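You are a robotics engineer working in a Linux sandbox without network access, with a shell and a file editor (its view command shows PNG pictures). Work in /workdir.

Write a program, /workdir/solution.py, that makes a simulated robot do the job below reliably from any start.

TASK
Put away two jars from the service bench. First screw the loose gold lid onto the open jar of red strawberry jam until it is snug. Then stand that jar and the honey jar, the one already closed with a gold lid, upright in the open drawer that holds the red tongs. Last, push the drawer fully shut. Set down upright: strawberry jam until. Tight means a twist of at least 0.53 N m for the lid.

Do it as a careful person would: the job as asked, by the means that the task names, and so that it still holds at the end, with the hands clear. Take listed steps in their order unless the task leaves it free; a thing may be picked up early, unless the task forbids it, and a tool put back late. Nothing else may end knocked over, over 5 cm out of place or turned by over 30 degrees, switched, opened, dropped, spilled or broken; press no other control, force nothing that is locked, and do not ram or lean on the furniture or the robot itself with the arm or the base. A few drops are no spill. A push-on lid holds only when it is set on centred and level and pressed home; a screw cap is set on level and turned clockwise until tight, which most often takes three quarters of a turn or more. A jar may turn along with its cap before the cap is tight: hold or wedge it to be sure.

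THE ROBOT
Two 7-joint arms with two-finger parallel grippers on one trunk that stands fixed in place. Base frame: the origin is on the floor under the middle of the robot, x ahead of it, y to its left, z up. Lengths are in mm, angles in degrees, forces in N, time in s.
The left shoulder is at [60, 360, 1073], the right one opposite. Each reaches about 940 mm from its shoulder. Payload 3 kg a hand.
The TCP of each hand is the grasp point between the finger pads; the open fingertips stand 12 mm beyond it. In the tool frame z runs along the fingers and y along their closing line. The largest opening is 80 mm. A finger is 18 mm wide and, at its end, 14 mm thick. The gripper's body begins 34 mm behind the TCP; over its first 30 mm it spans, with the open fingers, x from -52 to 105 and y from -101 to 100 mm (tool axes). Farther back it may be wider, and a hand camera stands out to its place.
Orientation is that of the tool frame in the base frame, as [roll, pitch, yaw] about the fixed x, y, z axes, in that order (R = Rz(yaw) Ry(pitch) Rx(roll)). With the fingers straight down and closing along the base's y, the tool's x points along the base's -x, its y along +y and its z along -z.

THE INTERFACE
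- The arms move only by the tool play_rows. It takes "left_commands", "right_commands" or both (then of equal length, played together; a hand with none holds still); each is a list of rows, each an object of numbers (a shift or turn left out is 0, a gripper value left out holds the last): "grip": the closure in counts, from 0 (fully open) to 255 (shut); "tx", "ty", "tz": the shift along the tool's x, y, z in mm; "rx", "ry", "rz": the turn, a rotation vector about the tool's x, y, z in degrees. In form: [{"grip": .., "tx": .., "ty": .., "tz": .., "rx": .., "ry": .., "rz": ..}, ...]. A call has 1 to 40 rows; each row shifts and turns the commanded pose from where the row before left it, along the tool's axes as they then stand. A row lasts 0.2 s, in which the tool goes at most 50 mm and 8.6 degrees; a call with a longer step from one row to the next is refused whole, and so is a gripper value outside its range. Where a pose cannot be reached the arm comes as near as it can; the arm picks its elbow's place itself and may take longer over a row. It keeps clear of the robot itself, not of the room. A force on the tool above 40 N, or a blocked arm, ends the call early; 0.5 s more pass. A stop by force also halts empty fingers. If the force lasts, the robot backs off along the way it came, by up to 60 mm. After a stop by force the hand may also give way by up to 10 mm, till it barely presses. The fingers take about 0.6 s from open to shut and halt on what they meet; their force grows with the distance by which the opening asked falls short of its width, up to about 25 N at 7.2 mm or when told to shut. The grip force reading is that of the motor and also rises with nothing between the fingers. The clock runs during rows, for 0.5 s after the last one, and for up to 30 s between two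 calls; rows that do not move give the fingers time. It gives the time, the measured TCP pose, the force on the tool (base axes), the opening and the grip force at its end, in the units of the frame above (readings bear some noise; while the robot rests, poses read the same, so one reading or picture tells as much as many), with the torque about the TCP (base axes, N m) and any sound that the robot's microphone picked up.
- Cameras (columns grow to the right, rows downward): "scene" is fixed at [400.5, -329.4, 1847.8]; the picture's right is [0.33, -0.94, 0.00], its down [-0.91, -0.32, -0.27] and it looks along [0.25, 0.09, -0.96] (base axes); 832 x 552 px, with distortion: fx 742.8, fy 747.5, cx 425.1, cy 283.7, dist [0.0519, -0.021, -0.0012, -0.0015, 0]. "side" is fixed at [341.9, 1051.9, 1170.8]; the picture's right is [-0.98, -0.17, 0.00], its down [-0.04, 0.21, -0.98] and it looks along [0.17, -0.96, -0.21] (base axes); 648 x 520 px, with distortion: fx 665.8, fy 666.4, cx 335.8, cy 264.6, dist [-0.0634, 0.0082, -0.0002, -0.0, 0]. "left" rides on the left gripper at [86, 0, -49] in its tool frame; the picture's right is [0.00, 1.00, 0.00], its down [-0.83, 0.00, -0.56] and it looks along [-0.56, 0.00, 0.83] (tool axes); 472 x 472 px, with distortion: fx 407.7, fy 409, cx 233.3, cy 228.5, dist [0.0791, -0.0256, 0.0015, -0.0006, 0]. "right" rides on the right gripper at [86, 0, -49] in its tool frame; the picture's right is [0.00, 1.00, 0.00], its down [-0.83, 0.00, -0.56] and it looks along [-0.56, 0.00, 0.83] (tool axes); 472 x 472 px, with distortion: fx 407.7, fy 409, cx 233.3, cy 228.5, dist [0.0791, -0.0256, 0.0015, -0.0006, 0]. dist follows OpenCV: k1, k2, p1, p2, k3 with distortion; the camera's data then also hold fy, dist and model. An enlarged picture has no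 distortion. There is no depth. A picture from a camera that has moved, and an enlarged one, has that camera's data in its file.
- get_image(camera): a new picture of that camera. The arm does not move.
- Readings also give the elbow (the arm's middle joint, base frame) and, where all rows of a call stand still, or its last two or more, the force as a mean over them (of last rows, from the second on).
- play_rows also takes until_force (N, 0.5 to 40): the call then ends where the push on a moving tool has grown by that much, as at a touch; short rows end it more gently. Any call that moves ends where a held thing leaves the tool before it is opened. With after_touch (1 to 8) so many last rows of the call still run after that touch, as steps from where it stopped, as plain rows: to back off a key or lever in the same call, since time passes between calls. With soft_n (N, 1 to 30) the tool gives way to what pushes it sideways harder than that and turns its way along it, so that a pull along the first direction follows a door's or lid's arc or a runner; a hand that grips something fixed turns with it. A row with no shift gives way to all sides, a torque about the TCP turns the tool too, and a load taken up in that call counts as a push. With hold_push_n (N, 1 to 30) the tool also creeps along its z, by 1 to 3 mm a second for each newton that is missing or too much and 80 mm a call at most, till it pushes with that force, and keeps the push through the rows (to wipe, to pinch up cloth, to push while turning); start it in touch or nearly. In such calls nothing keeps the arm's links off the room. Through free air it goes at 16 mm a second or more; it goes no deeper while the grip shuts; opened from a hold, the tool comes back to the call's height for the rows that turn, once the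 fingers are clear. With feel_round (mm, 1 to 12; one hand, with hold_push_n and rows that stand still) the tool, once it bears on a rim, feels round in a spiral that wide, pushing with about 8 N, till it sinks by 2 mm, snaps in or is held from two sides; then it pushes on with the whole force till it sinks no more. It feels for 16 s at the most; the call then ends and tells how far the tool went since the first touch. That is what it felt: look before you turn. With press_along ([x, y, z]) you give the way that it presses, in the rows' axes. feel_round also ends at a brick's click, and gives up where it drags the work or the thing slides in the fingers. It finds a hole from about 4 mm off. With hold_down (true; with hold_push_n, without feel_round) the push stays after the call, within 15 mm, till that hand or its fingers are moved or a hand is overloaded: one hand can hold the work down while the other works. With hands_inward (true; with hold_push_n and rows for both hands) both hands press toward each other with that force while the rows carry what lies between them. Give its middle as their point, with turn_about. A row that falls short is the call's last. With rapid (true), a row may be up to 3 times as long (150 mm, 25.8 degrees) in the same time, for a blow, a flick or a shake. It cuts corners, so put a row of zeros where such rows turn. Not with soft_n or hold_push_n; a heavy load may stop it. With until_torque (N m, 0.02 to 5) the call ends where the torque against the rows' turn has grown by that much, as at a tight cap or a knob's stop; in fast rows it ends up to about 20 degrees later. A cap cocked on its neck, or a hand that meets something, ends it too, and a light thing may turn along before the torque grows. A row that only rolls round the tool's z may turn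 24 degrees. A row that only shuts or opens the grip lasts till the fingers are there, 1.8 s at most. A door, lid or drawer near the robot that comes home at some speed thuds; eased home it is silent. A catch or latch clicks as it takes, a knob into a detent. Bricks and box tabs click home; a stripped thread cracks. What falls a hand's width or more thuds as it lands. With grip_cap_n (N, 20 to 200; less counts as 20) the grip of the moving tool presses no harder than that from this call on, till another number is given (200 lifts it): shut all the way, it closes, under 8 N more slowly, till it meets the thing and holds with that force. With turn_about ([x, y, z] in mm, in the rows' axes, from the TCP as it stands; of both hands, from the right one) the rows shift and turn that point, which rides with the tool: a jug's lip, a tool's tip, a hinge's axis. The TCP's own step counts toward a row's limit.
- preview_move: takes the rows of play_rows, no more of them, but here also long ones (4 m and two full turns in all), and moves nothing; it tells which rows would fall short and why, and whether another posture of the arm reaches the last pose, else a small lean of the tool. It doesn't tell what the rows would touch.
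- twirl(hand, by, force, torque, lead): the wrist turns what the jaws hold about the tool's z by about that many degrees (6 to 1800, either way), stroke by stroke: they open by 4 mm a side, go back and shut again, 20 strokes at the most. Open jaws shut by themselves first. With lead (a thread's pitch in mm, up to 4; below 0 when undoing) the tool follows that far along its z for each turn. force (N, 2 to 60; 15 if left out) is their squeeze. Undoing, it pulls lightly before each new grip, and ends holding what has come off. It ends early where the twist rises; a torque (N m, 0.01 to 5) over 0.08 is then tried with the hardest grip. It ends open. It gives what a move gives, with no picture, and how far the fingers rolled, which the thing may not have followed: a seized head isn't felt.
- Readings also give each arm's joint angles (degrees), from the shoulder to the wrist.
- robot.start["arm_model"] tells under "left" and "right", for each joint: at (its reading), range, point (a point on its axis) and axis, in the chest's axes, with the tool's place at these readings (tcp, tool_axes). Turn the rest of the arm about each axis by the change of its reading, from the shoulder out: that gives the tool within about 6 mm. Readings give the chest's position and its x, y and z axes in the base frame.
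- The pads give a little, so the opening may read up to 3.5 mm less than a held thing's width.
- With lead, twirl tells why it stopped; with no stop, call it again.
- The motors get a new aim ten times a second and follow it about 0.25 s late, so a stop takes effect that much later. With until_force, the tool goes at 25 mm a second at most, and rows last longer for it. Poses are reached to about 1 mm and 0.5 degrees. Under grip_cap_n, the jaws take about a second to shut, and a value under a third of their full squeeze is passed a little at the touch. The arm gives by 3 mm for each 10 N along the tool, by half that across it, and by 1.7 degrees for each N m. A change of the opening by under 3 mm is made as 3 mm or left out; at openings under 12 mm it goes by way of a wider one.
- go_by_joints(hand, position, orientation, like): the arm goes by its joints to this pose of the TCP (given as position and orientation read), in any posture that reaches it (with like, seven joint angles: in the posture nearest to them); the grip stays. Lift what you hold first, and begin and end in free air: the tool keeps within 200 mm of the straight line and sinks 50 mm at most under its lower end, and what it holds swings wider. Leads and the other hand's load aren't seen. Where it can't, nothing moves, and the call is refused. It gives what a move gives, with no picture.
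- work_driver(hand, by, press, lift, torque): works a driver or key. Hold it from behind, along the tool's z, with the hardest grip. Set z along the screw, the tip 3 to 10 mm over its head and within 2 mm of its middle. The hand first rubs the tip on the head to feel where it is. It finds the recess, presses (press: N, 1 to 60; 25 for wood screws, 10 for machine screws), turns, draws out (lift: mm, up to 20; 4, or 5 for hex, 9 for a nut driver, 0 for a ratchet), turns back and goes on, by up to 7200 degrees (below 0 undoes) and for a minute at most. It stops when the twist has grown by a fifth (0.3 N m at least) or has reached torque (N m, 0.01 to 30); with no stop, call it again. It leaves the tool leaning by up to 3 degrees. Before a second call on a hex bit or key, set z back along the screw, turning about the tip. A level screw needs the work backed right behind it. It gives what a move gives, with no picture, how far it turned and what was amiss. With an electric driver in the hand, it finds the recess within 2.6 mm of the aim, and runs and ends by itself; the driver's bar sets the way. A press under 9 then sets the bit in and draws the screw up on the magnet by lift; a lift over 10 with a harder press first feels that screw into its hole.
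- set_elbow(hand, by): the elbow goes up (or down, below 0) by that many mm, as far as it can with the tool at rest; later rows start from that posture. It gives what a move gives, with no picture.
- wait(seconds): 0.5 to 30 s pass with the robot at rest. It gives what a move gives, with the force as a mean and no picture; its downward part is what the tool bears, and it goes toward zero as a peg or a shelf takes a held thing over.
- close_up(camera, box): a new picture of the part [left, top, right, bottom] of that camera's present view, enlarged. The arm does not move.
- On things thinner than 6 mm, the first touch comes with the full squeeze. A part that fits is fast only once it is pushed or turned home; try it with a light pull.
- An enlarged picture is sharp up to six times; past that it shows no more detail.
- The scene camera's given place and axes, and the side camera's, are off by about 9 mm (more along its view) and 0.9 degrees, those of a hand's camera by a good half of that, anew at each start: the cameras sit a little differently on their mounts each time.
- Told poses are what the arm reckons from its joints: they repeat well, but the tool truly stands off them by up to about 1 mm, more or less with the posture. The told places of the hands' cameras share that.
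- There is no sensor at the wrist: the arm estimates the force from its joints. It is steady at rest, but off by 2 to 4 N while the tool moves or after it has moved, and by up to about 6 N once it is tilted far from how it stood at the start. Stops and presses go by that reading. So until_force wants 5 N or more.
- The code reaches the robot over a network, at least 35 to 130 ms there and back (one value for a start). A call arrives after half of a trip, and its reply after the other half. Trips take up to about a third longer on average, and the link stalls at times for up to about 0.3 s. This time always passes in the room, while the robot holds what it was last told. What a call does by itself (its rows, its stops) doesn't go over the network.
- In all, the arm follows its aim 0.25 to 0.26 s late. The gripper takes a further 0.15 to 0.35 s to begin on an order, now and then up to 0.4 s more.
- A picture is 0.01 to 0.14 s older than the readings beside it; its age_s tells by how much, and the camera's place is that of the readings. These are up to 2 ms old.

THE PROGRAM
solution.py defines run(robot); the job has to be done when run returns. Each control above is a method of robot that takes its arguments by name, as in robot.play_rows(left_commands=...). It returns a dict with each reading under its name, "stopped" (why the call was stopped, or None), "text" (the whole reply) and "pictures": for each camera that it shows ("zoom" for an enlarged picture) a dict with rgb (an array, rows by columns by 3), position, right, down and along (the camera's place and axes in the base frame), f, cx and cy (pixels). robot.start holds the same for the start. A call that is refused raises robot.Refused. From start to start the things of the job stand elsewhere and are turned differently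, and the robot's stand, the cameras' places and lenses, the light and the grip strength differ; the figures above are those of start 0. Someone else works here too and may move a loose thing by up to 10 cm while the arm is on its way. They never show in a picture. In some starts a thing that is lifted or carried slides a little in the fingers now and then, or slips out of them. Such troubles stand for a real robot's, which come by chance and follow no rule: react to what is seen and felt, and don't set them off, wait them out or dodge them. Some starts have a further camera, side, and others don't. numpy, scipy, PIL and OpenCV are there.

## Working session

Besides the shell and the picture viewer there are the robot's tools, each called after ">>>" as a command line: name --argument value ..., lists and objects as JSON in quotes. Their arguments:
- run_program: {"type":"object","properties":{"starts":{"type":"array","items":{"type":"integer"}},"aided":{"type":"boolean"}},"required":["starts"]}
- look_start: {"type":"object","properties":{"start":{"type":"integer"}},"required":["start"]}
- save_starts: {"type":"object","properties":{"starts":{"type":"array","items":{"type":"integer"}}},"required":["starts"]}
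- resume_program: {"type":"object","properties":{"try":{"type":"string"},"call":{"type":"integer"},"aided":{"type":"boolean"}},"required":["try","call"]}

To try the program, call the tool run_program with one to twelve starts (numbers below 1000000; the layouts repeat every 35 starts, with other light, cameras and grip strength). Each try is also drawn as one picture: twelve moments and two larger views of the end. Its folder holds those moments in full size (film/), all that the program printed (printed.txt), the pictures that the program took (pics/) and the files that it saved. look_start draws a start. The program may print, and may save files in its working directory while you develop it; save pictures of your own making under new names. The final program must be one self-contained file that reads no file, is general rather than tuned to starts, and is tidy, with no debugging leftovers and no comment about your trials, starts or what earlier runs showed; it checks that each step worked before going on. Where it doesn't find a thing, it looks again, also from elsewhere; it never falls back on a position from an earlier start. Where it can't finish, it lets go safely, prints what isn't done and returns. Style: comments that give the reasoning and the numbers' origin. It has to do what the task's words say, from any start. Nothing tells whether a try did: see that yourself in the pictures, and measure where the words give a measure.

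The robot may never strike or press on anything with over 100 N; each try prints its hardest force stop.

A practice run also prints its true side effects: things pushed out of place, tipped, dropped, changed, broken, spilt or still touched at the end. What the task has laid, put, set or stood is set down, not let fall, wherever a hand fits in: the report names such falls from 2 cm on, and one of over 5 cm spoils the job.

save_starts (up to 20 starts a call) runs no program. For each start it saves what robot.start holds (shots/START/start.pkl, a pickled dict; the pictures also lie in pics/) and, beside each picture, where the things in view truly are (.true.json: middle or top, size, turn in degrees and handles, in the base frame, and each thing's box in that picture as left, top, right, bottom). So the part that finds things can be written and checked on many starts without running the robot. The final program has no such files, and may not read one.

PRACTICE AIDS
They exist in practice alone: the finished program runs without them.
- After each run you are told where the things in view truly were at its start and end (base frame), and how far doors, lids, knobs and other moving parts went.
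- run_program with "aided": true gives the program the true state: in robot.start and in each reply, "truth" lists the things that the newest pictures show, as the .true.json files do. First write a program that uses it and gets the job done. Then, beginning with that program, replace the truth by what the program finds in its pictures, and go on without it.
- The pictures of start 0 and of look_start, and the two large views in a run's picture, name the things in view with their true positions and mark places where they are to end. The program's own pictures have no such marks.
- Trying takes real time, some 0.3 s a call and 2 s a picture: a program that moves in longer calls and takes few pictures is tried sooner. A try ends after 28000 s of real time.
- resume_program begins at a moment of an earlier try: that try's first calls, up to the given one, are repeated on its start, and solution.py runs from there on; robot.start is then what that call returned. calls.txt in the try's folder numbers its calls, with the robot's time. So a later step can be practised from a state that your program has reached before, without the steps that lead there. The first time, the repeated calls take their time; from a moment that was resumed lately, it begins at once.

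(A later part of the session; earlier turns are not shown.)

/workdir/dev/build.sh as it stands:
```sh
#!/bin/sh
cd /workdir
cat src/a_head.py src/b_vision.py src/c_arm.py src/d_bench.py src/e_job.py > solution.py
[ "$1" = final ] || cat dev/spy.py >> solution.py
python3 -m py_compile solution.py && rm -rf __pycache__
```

>>> run_program --starts '[1001,1002,1003,1004,1005,1006,1007,1008,1009,1010,1011,1012]'

```text
start 1001: the program ran to its end; ended at 230 s after 102 calls; force stops 0; side effects: none; picture: runs/024_start1001/film.png
truly, at the start (base frame, mm): strawberry jam jar middle [695.0, -499.0, 951.0], turned -85.0 degrees; second left service bench drawer inside top [751.0, 77.0, 610.0], turned -90.0 degrees; honey jar middle [758.0, -128.0, 948.0], turned 63.0 degrees; second left service bench drawer middle [679.0, 77.0, 626.0], slid to 240.0 (shut 0.0, open 655.0); lid middle [680.0, -224.0, 907.0], turned -90.0 degrees; lid middle [758.0, -128.0, 992.0], turned 63.0 degrees
truly, at the end (base frame, mm): strawberry jam jar middle [721.0, 20.0, 661.0], turned 26.0 degrees; honey jar middle [719.0, 140.0, 658.0], turned 46.0 degrees; second left service bench drawer middle [919.0, 77.0, 626.0], slid to -0.0 (shut 0.0, open 655.0)
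truly, parts that move: second left service bench drawer slides from 0 (shut) to 655 (open) mm: 240 at the start, 0 to 240 on the way, -0 at the end; sandwich press switch turns from -7 (shut) to 7 (open) degrees: -7 at the start, -7 to -7 on the way, -7 at the end; sandwich press lid turns from 0 (shut) to 100 (open) degrees: -0 at the start, -0 to -0 on the way, -0 at the end; top left service bench drawer slides from 0 (shut) to 655 (open) mm: 0 at the start, 0 to 0 on the way, 0 at the end; left service bench cupboard door turns from 0 (shut) to 94 (open) degrees: 0 at the start, 0 to 0 on the way, 0 at the end; third left service bench drawer slides from 0 (shut) to 655 (open) mm: 0 at the start, 0 to 0 on the way, 0 at the end
The lid is tight: it took a twist of 0.93 N m.

start 1002: the program ran to its end; ended at 433 s after 287 calls; force stops 0; side effects: spare jam tipped; spare jam was dropped, not set down; spare jam/cap was dropped, not set down; picture: runs/024_start1002/film.png
truly, at the start (base frame, mm): strawberry jam jar middle [935.0, -559.0, 951.0], turned 108.0 degrees; honey jar middle [911.0, -310.0, 948.0], turned -73.0 degrees; second left service bench drawer middle [829.0, -173.0, 626.0], slid to 240.0 (shut 0.0, open 655.0)
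truly, at the end (base frame, mm): strawberry jam jar middle [450.0, -86.0, 36.0], turned 179.0 degrees; honey jar middle [911.0, -310.0, 948.0], turned -73.0 degrees; second left service bench drawer middle [829.0, -173.0, 626.0], slid to 240.0 (shut 0.0, open 655.0)
truly, parts that move: second left service bench drawer slides from 0 (shut) to 655 (open) mm: 240 at the start, 240 to 240 on the way, 240 at the end; sandwich press switch turns from -7 (shut) to 7 (open) degrees: -7 at the start, -7 to -7 on the way, -7 at the end; sandwich press lid turns from 0 (shut) to 100 (open) degrees: -0 at the start, -0 to -0 on the way, -0 at the end; top left service bench drawer slides from 0 (shut) to 655 (open) mm: 0 at the start, 0 to 0 on the way, 0 at the end
Trying again: the jam jar slipped out of the right hand.
Trying again: the jam jar was missed.
Trying again: the honey jar was not seen.
Trying again: the honey jar was not seen.
Trying again: the honey jar was not seen.
Trying again: the honey jar was not seen.
Trying again: the honey jar was not seen.
Trying again: the honey jar was not seen.
Trying again: the honey jar was not seen.
Trying again: the honey jar was not seen.
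Trying again: the honey jar was not seen.
Trying again: the honey jar was not seen.
Not done: screw the lid tight; stand the jam jar in the drawer; stand the honey jar in the drawer; push the drawer shut.

start 1003: the program ran to its end; ended at 262 s after 120 calls; force stops 0; side effects: none; picture: runs/024_start1003/film.png
truly, at the start (base frame, mm): strawberry jam jar middle [897.0, -216.0, 951.0], turned -69.0 degrees; honey jar middle [621.0, 247.0, 948.0], turned 21.0 degrees; second left service bench drawer middle [679.0, 77.0, 626.0], slid to 240.0 (shut 0.0, open 655.0); lid middle [621.0, 247.0, 992.0], turned 21.0 degrees; lid middle [680.0, -107.0, 907.0], turned -90.0 degrees
truly, at the end (base frame, mm): strawberry jam jar middle [714.0, 17.0, 661.0], turned 1.0 degrees; honey jar middle [715.0, 215.0, 658.0], turned 33.0 degrees; second left service bench drawer middle [919.0, 77.0, 626.0], slid to -0.0 (shut 0.0, open 655.0)
truly, parts that move: second left service bench drawer slides from 0 (shut) to 655 (open) mm: 240 at the start, -0 to 240 on the way, -0 at the end; sandwich press switch turns from -7 (shut) to 7 (open) degrees: -7 at the start, -7 to -7 on the way, -7 at the end; sandwich press lid turns from 0 (shut) to 100 (open) degrees: -0 at the start, -0 to -0 on the way, -0 at the end; toaster browning dial turns from 0 (shut) to 250 (open) degrees: 100 at the start, 100 to 100 on the way, 100 at the end; top left service bench drawer slides from 0 (shut) to 655 (open) mm: 0 at the start, 0 to 0 on the way, 0 at the end; toaster cancel button slides from 0 (shut) to 2 (open) mm: -0 at the start, -0 to -0 on the way, -0 at the end; left service bench cupboard door turns from 0 (shut) to 94 (open) degrees: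 0 at the start, 0 to 0 on the way, 0 at the end; third left service bench drawer slides from 0 (shut) to 655 (open) mm: 0 at the start, 0 to 0 on the way, 0 at the end
The lid is tight: it took a twist of 0.90 N m.

start 1004: the program ran to its end; ended at 259 s after 114 calls; force stops 0; side effects: none; picture: runs/024_start1004/film.png
truly, at the start (base frame, mm): strawberry jam jar middle [893.0, 36.0, 951.0], turned -32.0 degrees; honey jar middle [800.0, 156.0, 948.0], turned 125.0 degrees; second left service bench drawer middle [679.0, 77.0, 626.0], slid to 240.0 (shut 0.0, open 655.0); lid middle [800.0, 156.0, 992.0], turned 125.0 degrees; lid middle [680.0, 67.0, 907.0], turned -90.0 degrees
truly, at the end (base frame, mm): strawberry jam jar middle [721.0, 16.0, 661.0], turned -11.0 degrees; honey jar middle [721.0, 219.0, 658.0], turned 140.0 degrees; second left service bench drawer middle [919.0, 77.0, 626.0], slid to -0.0 (shut 0.0, open 655.0)
truly, parts that move: second left service bench drawer slides from 0 (shut) to 655 (open) mm: 240 at the start, -0 to 240 on the way, -0 at the end; toaster browning dial turns from 0 (shut) to 250 (open) degrees: 100 at the start, 100 to 100 on the way, 100 at the end; toaster cancel button slides from 0 (shut) to 2 (open) mm: -0 at the start, -0 to -0 on the way, -0 at the end; toaster lever slides from 0 (shut) to 76 (open) mm: -0 at the start, -0 to -0 on the way, -0 at the end; sandwich press lid turns from 0 (shut) to 100 (open) degrees: -0 at the start, -0 to -0 on the way, -0 at the end; top left service bench drawer slides from 0 (shut) to 655 (open) mm: 0 at the start, 0 to 0 on the way, 0 at the end; sandwich press switch turns from -7 (shut) to 7 (open) degrees: -7 at the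 start, -7 to -7 on the way, -7 at the end; left service bench cupboard door turns from 0 (shut) to 94 (open) degrees: 0 at the start, 0 to 0 on the way, 0 at the end
The lid is tight: it took a twist of 0.91 N m.

start 1005: the program ran to its end; ended at 291 s after 137 calls; force stops 0; side effects: none; picture: runs/024_start1005/film.png
truly, at the start (base frame, mm): strawberry jam jar middle [985.0, -280.0, 951.0], turned 16.0 degrees; honey jar middle [800.0, 11.0, 948.0], turned 77.0 degrees; second left service bench drawer middle [779.0, -23.0, 626.0], slid to 240.0 (shut 0.0, open 655.0); lid middle [800.0, 11.0, 992.0], turned 77.0 degrees; lid middle [780.0, -98.0, 907.0], turned -90.0 degrees
truly, at the end (base frame, mm): strawberry jam jar middle [815.0, -80.0, 661.0], turned 87.0 degrees; honey jar middle [816.0, 115.0, 658.0], turned 105.0 degrees; second left service bench drawer middle [1019.0, -23.0, 626.0], slid to -0.0 (shut 0.0, open 655.0)
truly, parts that move: second left service bench drawer slides from 0 (shut) to 655 (open) mm: 240 at the start, -0 to 240 on the way, -0 at the end; sandwich press switch turns from -7 (shut) to 7 (open) degrees: -7 at the start, -7 to -7 on the way, -7 at the end; sandwich press lid turns from 0 (shut) to 100 (open) degrees: -0 at the start, -0 to -0 on the way, -0 at the end; toaster browning dial turns from 0 (shut) to 250 (open) degrees: 100 at the start, 100 to 100 on the way, 100 at the end; top left service bench drawer slides from 0 (shut) to 655 (open) mm: 0 at the start, 0 to 0 on the way, 0 at the end; toaster cancel button slides from 0 (shut) to 2 (open) mm: -0 at the start, -0 to -0 on the way, -0 at the end; toaster lever slides from 0 (shut) to 76 (open) mm: -0 at the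 start, -0 to -0 on the way, -0 at the end; left service bench cupboard door turns from 0 (shut) to 94 (open) degrees: 0 at the start, 0 to 0 on the way, 0 at the end
The lid is tight: it took a twist of 0.96 N m.

start 1006: the program ran to its end; ended at 297 s after 149 calls; force stops 0; side effects: none; picture: runs/024_start1006/film.png
truly, at the start (base frame, mm): strawberry jam jar middle [883.0, -132.0, 951.0], turned 164.0 degrees; second left service bench drawer inside top [851.0, -23.0, 610.0], turned -90.0 degrees; honey jar middle [749.0, 130.0, 948.0], turned 119.0 degrees; second left service bench drawer middle [779.0, -23.0, 626.0], slid to 240.0 (shut 0.0, open 655.0); lid middle [749.0, 130.0, 992.0], turned 119.0 degrees; lid middle [735.0, -160.0, 907.0], turned -90.0 degrees
truly, at the end (base frame, mm): strawberry jam jar middle [819.0, -86.0, 661.0], turned -147.0 degrees; honey jar middle [818.0, 115.0, 658.0], turned 138.0 degrees; second left service bench drawer middle [1019.0, -23.0, 626.0], slid to -0.0 (shut 0.0, open 655.0)
truly, parts that move: second left service bench drawer slides from 0 (shut) to 655 (open) mm: 240 at the start, -0 to 240 on the way, -0 at the end; toaster browning dial turns from 0 (shut) to 250 (open) degrees: 100 at the start, 100 to 100 on the way, 100 at the end; sandwich press lid turns from 0 (shut) to 100 (open) degrees: -0 at the start, -0 to -0 on the way, -0 at the end; top left service bench drawer slides from 0 (shut) to 655 (open) mm: 0 at the start, 0 to 0 on the way, 0 at the end; toaster cancel button slides from 0 (shut) to 2 (open) mm: -0 at the start, -0 to -0 on the way, -0 at the end; toaster lever slides from 0 (shut) to 76 (open) mm: -0 at the start, -0 to -0 on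 the way, -0 at the end; left service bench cupboard door turns from 0 (shut) to 94 (open) degrees: 0 at the start, 0 to 0 on the way, 0 at the end; third left service bench drawer slides from 0 (shut) to 655 (open) mm: 0 at the start, 0 to 0 on the way, 0 at the end
The lid is tight: it took a twist of 0.88 N m.
Trying again: the honey jar slipped out of the left hand.

start 1007: the program ran to its end; ended at 233 s after 105 calls; force stops 0; side effects: none; picture: runs/024_start1007/film.png
truly, at the start (base frame, mm): strawberry jam jar middle [737.0, -128.0, 951.0], turned 147.0 degrees; second left service bench drawer inside top [751.0, -23.0, 610.0], turned -90.0 degrees; honey jar middle [642.0, 115.0, 948.0], turned 51.0 degrees; second left service bench drawer middle [679.0, -23.0, 626.0], slid to 240.0 (shut 0.0, open 655.0); lid middle [680.0, -232.0, 907.0], turned -90.0 degrees; lid middle [642.0, 115.0, 992.0], turned 51.0 degrees
truly, at the end (base frame, mm): strawberry jam jar middle [717.0, -78.0, 661.0], turned -163.0 degrees; honey jar middle [715.0, 122.0, 658.0], turned 75.0 degrees; second left service bench drawer middle [919.0, -23.0, 626.0], slid to -0.0 (shut 0.0, open 655.0)
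truly, parts that move: second left service bench drawer slides from 0 (shut) to 655 (open) mm: 240 at the start, -0 to 240 on the way, -0 at the end; sandwich press switch turns from -7 (shut) to 7 (open) degrees: -7 at the start, -7 to -7 on the way, -7 at the end; top left service bench drawer slides from 0 (shut) to 655 (open) mm: 0 at the start, 0 to 0 on the way, 0 at the end; sandwich press lid turns from 0 (shut) to 100 (open) degrees: -0 at the start, -0 to -0 on the way, -0 at the end; toaster browning dial turns from 0 (shut) to 250 (open) degrees: 100 at the start, 100 to 100 on the way, 100 at the end; toaster cancel button slides from 0 (shut) to 2 (open) mm: -0 at the start, -0 to -0 on the way, -0 at the end; toaster lever slides from 0 (shut) to 76 (open) mm: -0 at the start, -0 to -0 on the way, -0 at the end; third left service bench drawer slides from 0 (shut) to 655 (open) mm: 0 at the start, 0 to 0 on the way, 0 at the end
The lid is tight: it took a twist of 0.94 N m.

start 1008: the program ran to its end; ended at 246 s after 108 calls; force stops 0; side effects: none; picture: runs/024_start1008/film.png
truly, at the start (base frame, mm): strawberry jam jar middle [786.0, -102.0, 951.0], turned 170.0 degrees; second left service bench drawer inside top [751.0, 77.0, 610.0], turned -90.0 degrees; honey jar middle [766.0, 299.0, 948.0], turned 174.0 degrees; second left service bench drawer middle [679.0, 77.0, 626.0], slid to 240.0 (shut 0.0, open 655.0); lid middle [766.0, 299.0, 992.0], turned 174.0 degrees; lid middle [680.0, 40.0, 907.0], turned -90.0 degrees
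truly, at the end (base frame, mm): strawberry jam jar middle [711.0, 8.0, 661.0], turned -144.0 degrees; honey jar middle [714.0, 208.0, 658.0], turned 179.0 degrees; second left service bench drawer middle [919.0, 77.0, 626.0], slid to -0.0 (shut 0.0, open 655.0)
truly, parts that move: second left service bench drawer slides from 0 (shut) to 655 (open) mm: 240 at the start, -0 to 240 on the way, -0 at the end; top left service bench drawer slides from 0 (shut) to 655 (open) mm: 0 at the start, 0 to 0 on the way, 0 at the end; toaster browning dial turns from 0 (shut) to 250 (open) degrees: 100 at the start, 100 to 100 on the way, 100 at the end; toaster cancel button slides from 0 (shut) to 2 (open) mm: -0 at the start, -0 to -0 on the way, -0 at the end; sandwich press switch turns from -7 (shut) to 7 (open) degrees: -7 at the start, -7 to -7 on the way, -7 at the end; sandwich press lid turns from 0 (shut) to 100 (open) degrees: -0 at the start, -0 to -0 on the way, -0 at the end; toaster lever slides from 0 (shut) to 76 (open) mm: -0 at the start, -0 to -0 on the way, -0 at the end; third left service bench drawer slides from 0 (shut) to 655 (open) mm: 0 at the start, 0 to 0 on the way, 0 at the end
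The lid is tight: it took a twist of 1.04 N m.

start 1009: the program ran to its end; ended at 260 s after 118 calls; force stops 0; side effects: none; picture: runs/024_start1009/film.png
truly, at the start (base frame, mm): strawberry jam jar middle [840.0, -171.0, 951.0], turned 177.0 degrees; second left service bench drawer inside top [751.0, 77.0, 610.0], turned -90.0 degrees; honey jar middle [704.0, 158.0, 948.0], turned -6.0 degrees; second left service bench drawer middle [679.0, 77.0, 626.0], slid to 240.0 (shut 0.0, open 655.0); lid middle [704.0, 158.0, 992.0], turned -6.0 degrees; lid middle [680.0, -101.0, 907.0], turned -90.0 degrees
truly, at the end (base frame, mm): strawberry jam jar middle [721.0, 13.0, 661.0], turned -119.0 degrees; honey jar middle [720.0, 211.0, 658.0], turned 9.0 degrees; second left service bench drawer middle [919.0, 77.0, 626.0], slid to -0.0 (shut 0.0, open 655.0)
truly, parts that move: second left service bench drawer slides from 0 (shut) to 655 (open) mm: 240 at the start, -0 to 240 on the way, -0 at the end; sandwich press switch turns from -7 (shut) to 7 (open) degrees: -7 at the start, -7 to -7 on the way, -7 at the end; sandwich press lid turns from 0 (shut) to 100 (open) degrees: -0 at the start, -0 to -0 on the way, -0 at the end; toaster browning dial turns from 0 (shut) to 250 (open) degrees: 100 at the start, 100 to 100 on the way, 100 at the end; top left service bench drawer slides from 0 (shut) to 655 (open) mm: 0 at the start, 0 to 0 on the way, 0 at the end; toaster cancel button slides from 0 (shut) to 2 (open) mm: -0 at the start, -0 to -0 on the way, -0 at the end; toaster lever slides from 0 (shut) to 76 (open) mm: -0 at the start, -0 to -0 on the way, -0 at the end; left service bench cupboard door turns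 from 0 (shut) to 94 (open) degrees: 0 at the start, 0 to 0 on the way, 0 at the end
The lid is tight: it took a twist of 0.88 N m.

start 1010: the program ran to its end; ended at 250 s after 111 calls; force stops 0; side effects: none; picture: runs/024_start1010/film.png
truly, at the start (base frame, mm): strawberry jam jar middle [816.0, 10.0, 951.0], turned 72.0 degrees; second left service bench drawer inside top [618.0, 373.0, 610.0], turned -45.0 degrees; honey jar middle [519.0, 526.0, 948.0], turned 40.0 degrees; second left service bench drawer middle [567.0, 322.0, 626.0], slid to 240.0 (shut 0.0, open 655.0); lid middle [519.0, 526.0, 992.0], turned 40.0 degrees; toast rack middle [643.0, 581.0, 960.0], turned -45.0 degrees; lid middle [639.0, 252.0, 907.0], turned -45.0 degrees; toaster cancel button middle [725.0, 654.0, 938.0], slid to -0.0 (shut 0.0, open 2.0); toaster browning dial middle [765.0, 609.0, 938.0], turned to 100.0 degrees (shut 0.0, open 250.0)
truly, at the end (base frame, mm): strawberry jam jar middle [497.0, 454.0, 661.0], turned -58.0 degrees; honey jar middle [581.0, 367.0, 658.0], turned 65.0 degrees; second left service bench drawer middle [737.0, 492.0, 626.0], slid to -0.0 (shut 0.0, open 655.0)
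truly, parts that move: second left service bench drawer slides from 0 (shut) to 655 (open) mm: 240 at the start, -0 to 240 on the way, -0 at the end; toaster cancel button slides from 0 (shut) to 2 (open) mm: -0 at the start, -0 to -0 on the way, -0 at the end; toaster browning dial turns from 0 (shut) to 250 (open) degrees: 100 at the start, 100 to 100 on the way, 100 at the end; sandwich press switch turns from -7 (shut) to 7 (open) degrees: -7 at the start, -7 to -7 on the way, -7 at the end; top left service bench drawer slides from 0 (shut) to 655 (open) mm: 0 at the start, 0 to 0 on the way, 0 at the end; toaster lever slides from 0 (shut) to 76 (open) mm: -0 at the start, -0 to -0 on the way, -0 at the end; left service bench cupboard door turns from 0 (shut) to 94 (open) degrees: 0 at the start, 0 to 0 on the way, 0 at the end; third left service bench drawer slides from 0 (shut) to 655 (open) mm: 0 at the start, 0 to 0 on the way, 0 at the end
The lid is tight: it took a twist of 0.83 N m.

start 1011: the program ran to its end; ended at 255 s after 113 calls; force stops 0; side effects: none; picture: runs/024_start1011/film.png
truly, at the start (base frame, mm): strawberry jam jar middle [921.0, -239.0, 951.0], turned -175.0 degrees; second left service bench drawer inside top [801.0, 27.0, 610.0], turned -90.0 degrees; honey jar middle [819.0, 213.0, 948.0], turned 75.0 degrees; second left service bench drawer middle [729.0, 27.0, 626.0], slid to 240.0 (shut 0.0, open 655.0); lid middle [819.0, 213.0, 992.0], turned 75.0 degrees; lid middle [730.0, -149.0, 907.0], turned -90.0 degrees
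truly, at the end (base frame, mm): strawberry jam jar middle [765.0, -34.0, 661.0], turned -114.0 degrees; honey jar middle [767.0, 167.0, 658.0], turned 85.0 degrees; second left service bench drawer middle [969.0, 27.0, 626.0], slid to -0.0 (shut 0.0, open 655.0)
truly, parts that move: second left service bench drawer slides from 0 (shut) to 655 (open) mm: 240 at the start, -0 to 240 on the way, -0 at the end; sandwich press switch turns from -7 (shut) to 7 (open) degrees: -7 at the start, -7 to -7 on the way, -7 at the end; sandwich press lid turns from 0 (shut) to 100 (open) degrees: -0 at the start, -0 to -0 on the way, -0 at the end; toaster browning dial turns from 0 (shut) to 250 (open) degrees: 100 at the start, 100 to 100 on the way, 100 at the end; top left service bench drawer slides from 0 (shut) to 655 (open) mm: 0 at the start, 0 to 0 on the way, 0 at the end; toaster cancel button slides from 0 (shut) to 2 (open) mm: -0 at the start, -0 to -0 on the way, -0 at the end; toaster lever slides from 0 (shut) to 76 (open) mm: -0 at the start, -0 to -0 on the way, -0 at the end; third left service bench drawer slides from 0 (shut) to 655 (open) mm: 0 at the start, 0 to 0 on the way, 0 at the end
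The lid is tight: it took a twist of 0.89 N m.

start 1012: the program ran to its end; ended at 236 s after 105 calls; force stops 0; side effects: none; picture: runs/024_start1012/film.png
truly, at the start (base frame, mm): strawberry jam jar middle [711.0, -241.0, 951.0], turned 45.0 degrees; second left service bench drawer inside top [801.0, 27.0, 610.0], turned -90.0 degrees; honey jar middle [700.0, 65.0, 948.0], turned 109.0 degrees; second left service bench drawer middle [729.0, 27.0, 626.0], slid to 240.0 (shut 0.0, open 655.0); lid middle [700.0, 65.0, 992.0], turned 109.0 degrees; lid middle [730.0, -66.0, 907.0], turned -90.0 degrees
truly, at the end (base frame, mm): strawberry jam jar middle [766.0, -39.0, 661.0], turned 108.0 degrees; honey jar middle [770.0, 163.0, 658.0], turned 131.0 degrees; second left service bench drawer middle [969.0, 27.0, 626.0], slid to -0.0 (shut 0.0, open 655.0)
truly, parts that move: second left service bench drawer slides from 0 (shut) to 655 (open) mm: 240 at the start, -0 to 240 on the way, -0 at the end; top left service bench drawer slides from 0 (shut) to 655 (open) mm: 0 at the start, 0 to 0 on the way, 0 at the end; toaster browning dial turns from 0 (shut) to 250 (open) degrees: 100 at the start, 100 to 100 on the way, 100 at the end; toaster cancel button slides from 0 (shut) to 2 (open) mm: -0 at the start, -0 to -0 on the way, -0 at the end; sandwich press switch turns from -7 (shut) to 7 (open) degrees: -7 at the start, -7 to -7 on the way, -7 at the end; sandwich press lid turns from 0 (shut) to 100 (open) degrees: -0 at the start, -0 to -0 on the way, -0 at the end; toaster lever slides from 0 (shut) to 76 (open) mm: -0 at the start, -0 to -0 on the way, -0 at the end; third left service bench drawer slides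 from 0 (shut) to 655 (open) mm: 0 at the start, 0 to 0 on the way, 0 at the end
The lid is tight: it took a twist of 0.95 N m.
```

View /workdir/runs/024_start1002/film.png

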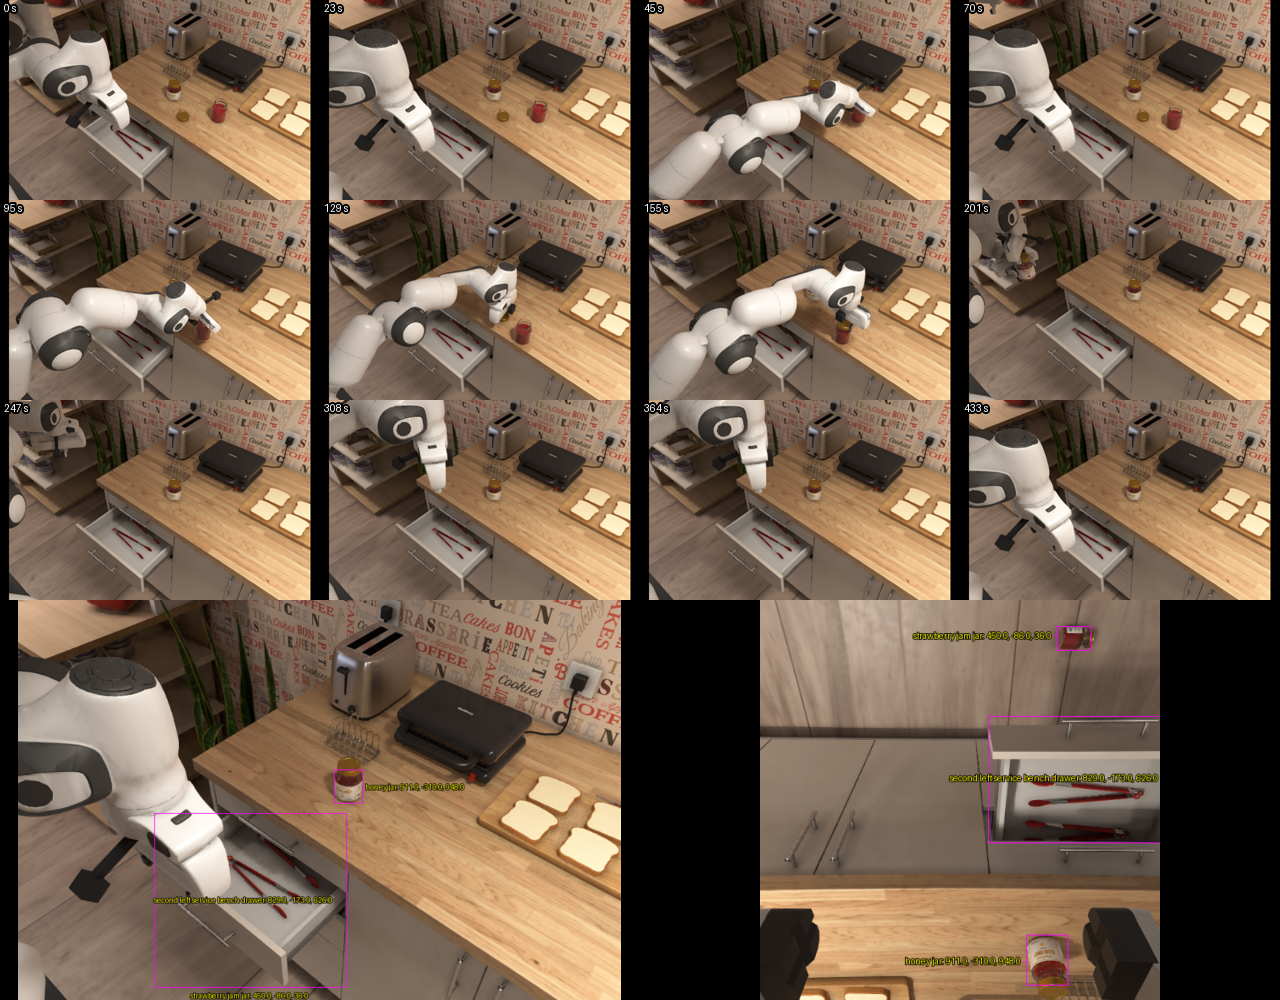

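```bash
cd /workdir; cp solution.py dev/final_024.py; dev/build.sh
```

```text
(no output)
```

>>> run_program --starts '[1002]' --aided true

```text
start 1002: the program ran to its end; ended at 341 s after 163 calls; force stops 0; side effects: none; picture: runs/025_start1002/film.png
truly, at the start (base frame, mm): strawberry jam jar middle [935.0, -559.0, 951.0], turned 108.0 degrees; honey jar middle [911.0, -310.0, 948.0], turned -73.0 degrees; second left service bench drawer middle [829.0, -173.0, 626.0], slid to 240.0 (shut 0.0, open 655.0)
truly, at the end (base frame, mm): strawberry jam jar middle [864.0, -239.0, 661.0], turned -158.0 degrees; honey jar middle [868.0, -113.0, 658.0], turned -73.0 degrees; second left service bench drawer middle [1069.0, -173.0, 626.0], slid to -0.0 (shut 0.0, open 655.0)
truly, parts that move: second left service bench drawer slides from 0 (shut) to 655 (open) mm: 240 at the start, -0 to 240 on the way, -0 at the end; sandwich press switch turns from -7 (shut) to 7 (open) degrees: -7 at the start, -7 to -7 on the way, -7 at the end; sandwich press lid turns from 0 (shut) to 100 (open) degrees: -0 at the start, -0 to -0 on the way, -0 at the end; top left service bench drawer slides from 0 (shut) to 655 (open) mm: 0 at the start, 0 to 0 on the way, 0 at the end; toaster browning dial turns from 0 (shut) to 250 (open) degrees: 100 at the start, 100 to 100 on the way, 100 at the end; toaster cancel button slides from 0 (shut) to 2 (open) mm: -0 at the start, -0 to -0 on the way, -0 at the end; toaster lever slides from 0 (shut) to 76 (open) mm: -0 at the start, -0 to -0 on the way, -0 at the end; third left service bench drawer slides from 0 (shut) to 655 (open) mm: 0 at the start, 0 to 0 on the way, 0 at the end
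The lid is tight: it took a twist of 0.80 N m.
Trying again: the honey jar slipped out of the right hand.
```

```bash
cd /workdir && ls && cat dev/build.sh && wc -l src/*.py && cat runs/024_start1002/printed.txt && cat runs/024_start1002/calls.txt | cut -c1-200 | head -150
```

```text
dev
pics
runs
shots
solution.py
src
start0
#!/bin/sh
cd /workdir
cat src/a_head.py src/b_vision.py src/c_arm.py src/d_bench.py src/e_job.py > solution.py
[ "$1" = final ] || cat dev/spy.py >> solution.py
python3 -m py_compile solution.py && rm -rf __pycache__
   86 src/a_head.py
  282 src/b_vision.py
  226 src/c_arm.py
  153 src/d_bench.py
  428 src/e_job.py
 1175 total
Trying again: the jam jar slipped out of the right hand.
Trying again: the jam jar was missed.
Trying again: the honey jar was not seen.
Trying again: the honey jar was not seen.
Trying again: the honey jar was not seen.
Trying again: the honey jar was not seen.
Trying again: the honey jar was not seen.
Trying again: the honey jar was not seen.
Trying again: the honey jar was not seen.
Trying again: the honey jar was not seen.
Trying again: the honey jar was not seen.
Trying again: the honey jar was not seen.
Not done: screw the lid tight; stand the jam jar in the drawer; stand the honey jar in the drawer; push the drawer shut.
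1 0.8 s play_rows
2 3.7 s go_by_joints
3 5.3 s go_by_joints
4 7.9 s go_by_joints
5 8.1 s get_image
6 9.8 s go_by_joints
7 9.9 s get_image
8 11.6 s go_by_joints
9 11.7 s get_image
10 13.9 s go_by_joints
11 16.6 s go_by_joints
12 16.7 s get_image
13 18.4 s go_by_joints
14 18.5 s get_image
15 20.2 s go_by_joints
16 20.4 s get_image
17 22.7 s go_by_joints
18 25.9 s go_by_joints
19 27.1 s play_rows
20 27.2 s get_image
21 28.3 s play_rows
22 31.2 s go_by_joints
23 36.5 s go_by_joints
24 38.4 s play_rows
25 39.3 s play_rows
26 39.5 s get_image
27 40.6 s play_rows
28 44.7 s play_rows
29 46.5 s play_rows
30 48.1 s play_rows
31 50.2 s play_rows
32 51.7 s play_rows
33 53.7 s play_rows
34 57.9 s go_by_joints
35 61.0 s go_by_joints
36 61.1 s get_image
37 62.9 s go_by_joints
38 63.0 s get_image
39 64.7 s go_by_joints
40 64.9 s get_image
41 67.4 s go_by_joints
42 70.4 s go_by_joints
43 70.5 s get_image
44 72.2 s go_by_joints
45 72.4 s get_image
46 74.1 s go_by_joints
47 74.3 s get_image
48 76.8 s go_by_joints
49 81.8 s go_by_joints
50 83.7 s play_rows
51 84.5 s play_rows
52 84.7 s get_image
53 85.6 s play_rows
54 89.8 s play_rows
55 91.6 s play_rows
56 93.2 s play_rows
57 95.1 s play_rows
58 95.9 s play_rows
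59 100.2 s play_rows
60 101.5 s play_rows
61 103.3 s play_rows
62 105.3 s play_rows
63 107.9 s go_by_joints
64 109.8 s play_rows
65 110.6 s play_rows
66 110.8 s get_image
67 116.5 s play_rows
68 116.6 s get_image
69 117.7 s play_rows
70 117.8 s get_image
71 119.1 s play_rows
72 119.2 s get_image
73 120.3 s play_rows
74 128.8 s play_rows
75 130.8 s play_rows
76 133.8 s play_rows
77 136.9 s play_rows
78 137.0 s get_image
79 142.7 s play_rows
80 142.9 s get_image
81 144.0 s play_rows
82 144.2 s get_image
83 146.0 s play_rows
84 146.2 s get_image
85 147.3 s play_rows
86 149.2 s play_rows
87 149.3 s get_image
88 151.0 s play_rows
89 155.4 s play_rows
90 162.1 s play_rows
91 164.2 s play_rows
92 165.2 s play_rows
93 168.2 s go_by_joints
94 170.9 s play_rows
95 179.3 s play_rows
96 181.2 s play_rows
97 184.7 s play_rows
98 186.4 s play_rows
99 187.5 s play_rows
100 188.6 s play_rows
101 189.7 s play_rows
102 190.7 s play_rows
103 192.0 s play_rows
104 193.1 s play_rows
105 194.1 s play_rows
106 195.2 s play_rows
107 196.3 s play_rows
108 197.3 s play_rows
109 198.4 s play_rows
110 199.5 s play_rows
111 200.6 s play_rows
112 201.6 s play_rows
113 202.7 s play_rows
114 203.7 s play_rows
115 204.8 s play_rows
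116 205.9 s play_rows
117 206.9 s play_rows
118 208.0 s play_rows
119 209.1 s play_rows
120 210.1 s play_rows
121 211.2 s play_rows
122 212.2 s play_rows
123 213.3 s play_rows
124 214.4 s play_rows
125 215.4 s play_rows
126 216.5 s play_rows
127 217.7 s play_rows
128 218.8 s play_rows
129 220.5 s play_rows
130 221.5 s play_rows
131 222.6 s play_rows
132 223.6 s play_rows
133 225.2 s play_rows
134 226.8 s play_rows
135 227.9 s play_rows
136 229.1 s play_rows
137 230.3 s play_rows
138 231.8 s play_rows
139 234.5 s play_rows
140 236.6 s play_rows
141 238.7 s play_rows
142 241.4 s play_rows
143 242.2 s play_rows
144 244.1 s play_rows
145 247.1 s go_by_joints
146 248.6 s play_rows
147 251.2 s go_by_joints
148 253.6 s go_by_joints
149 253.8 s get_image
150 255.4 s go_by_joints
```

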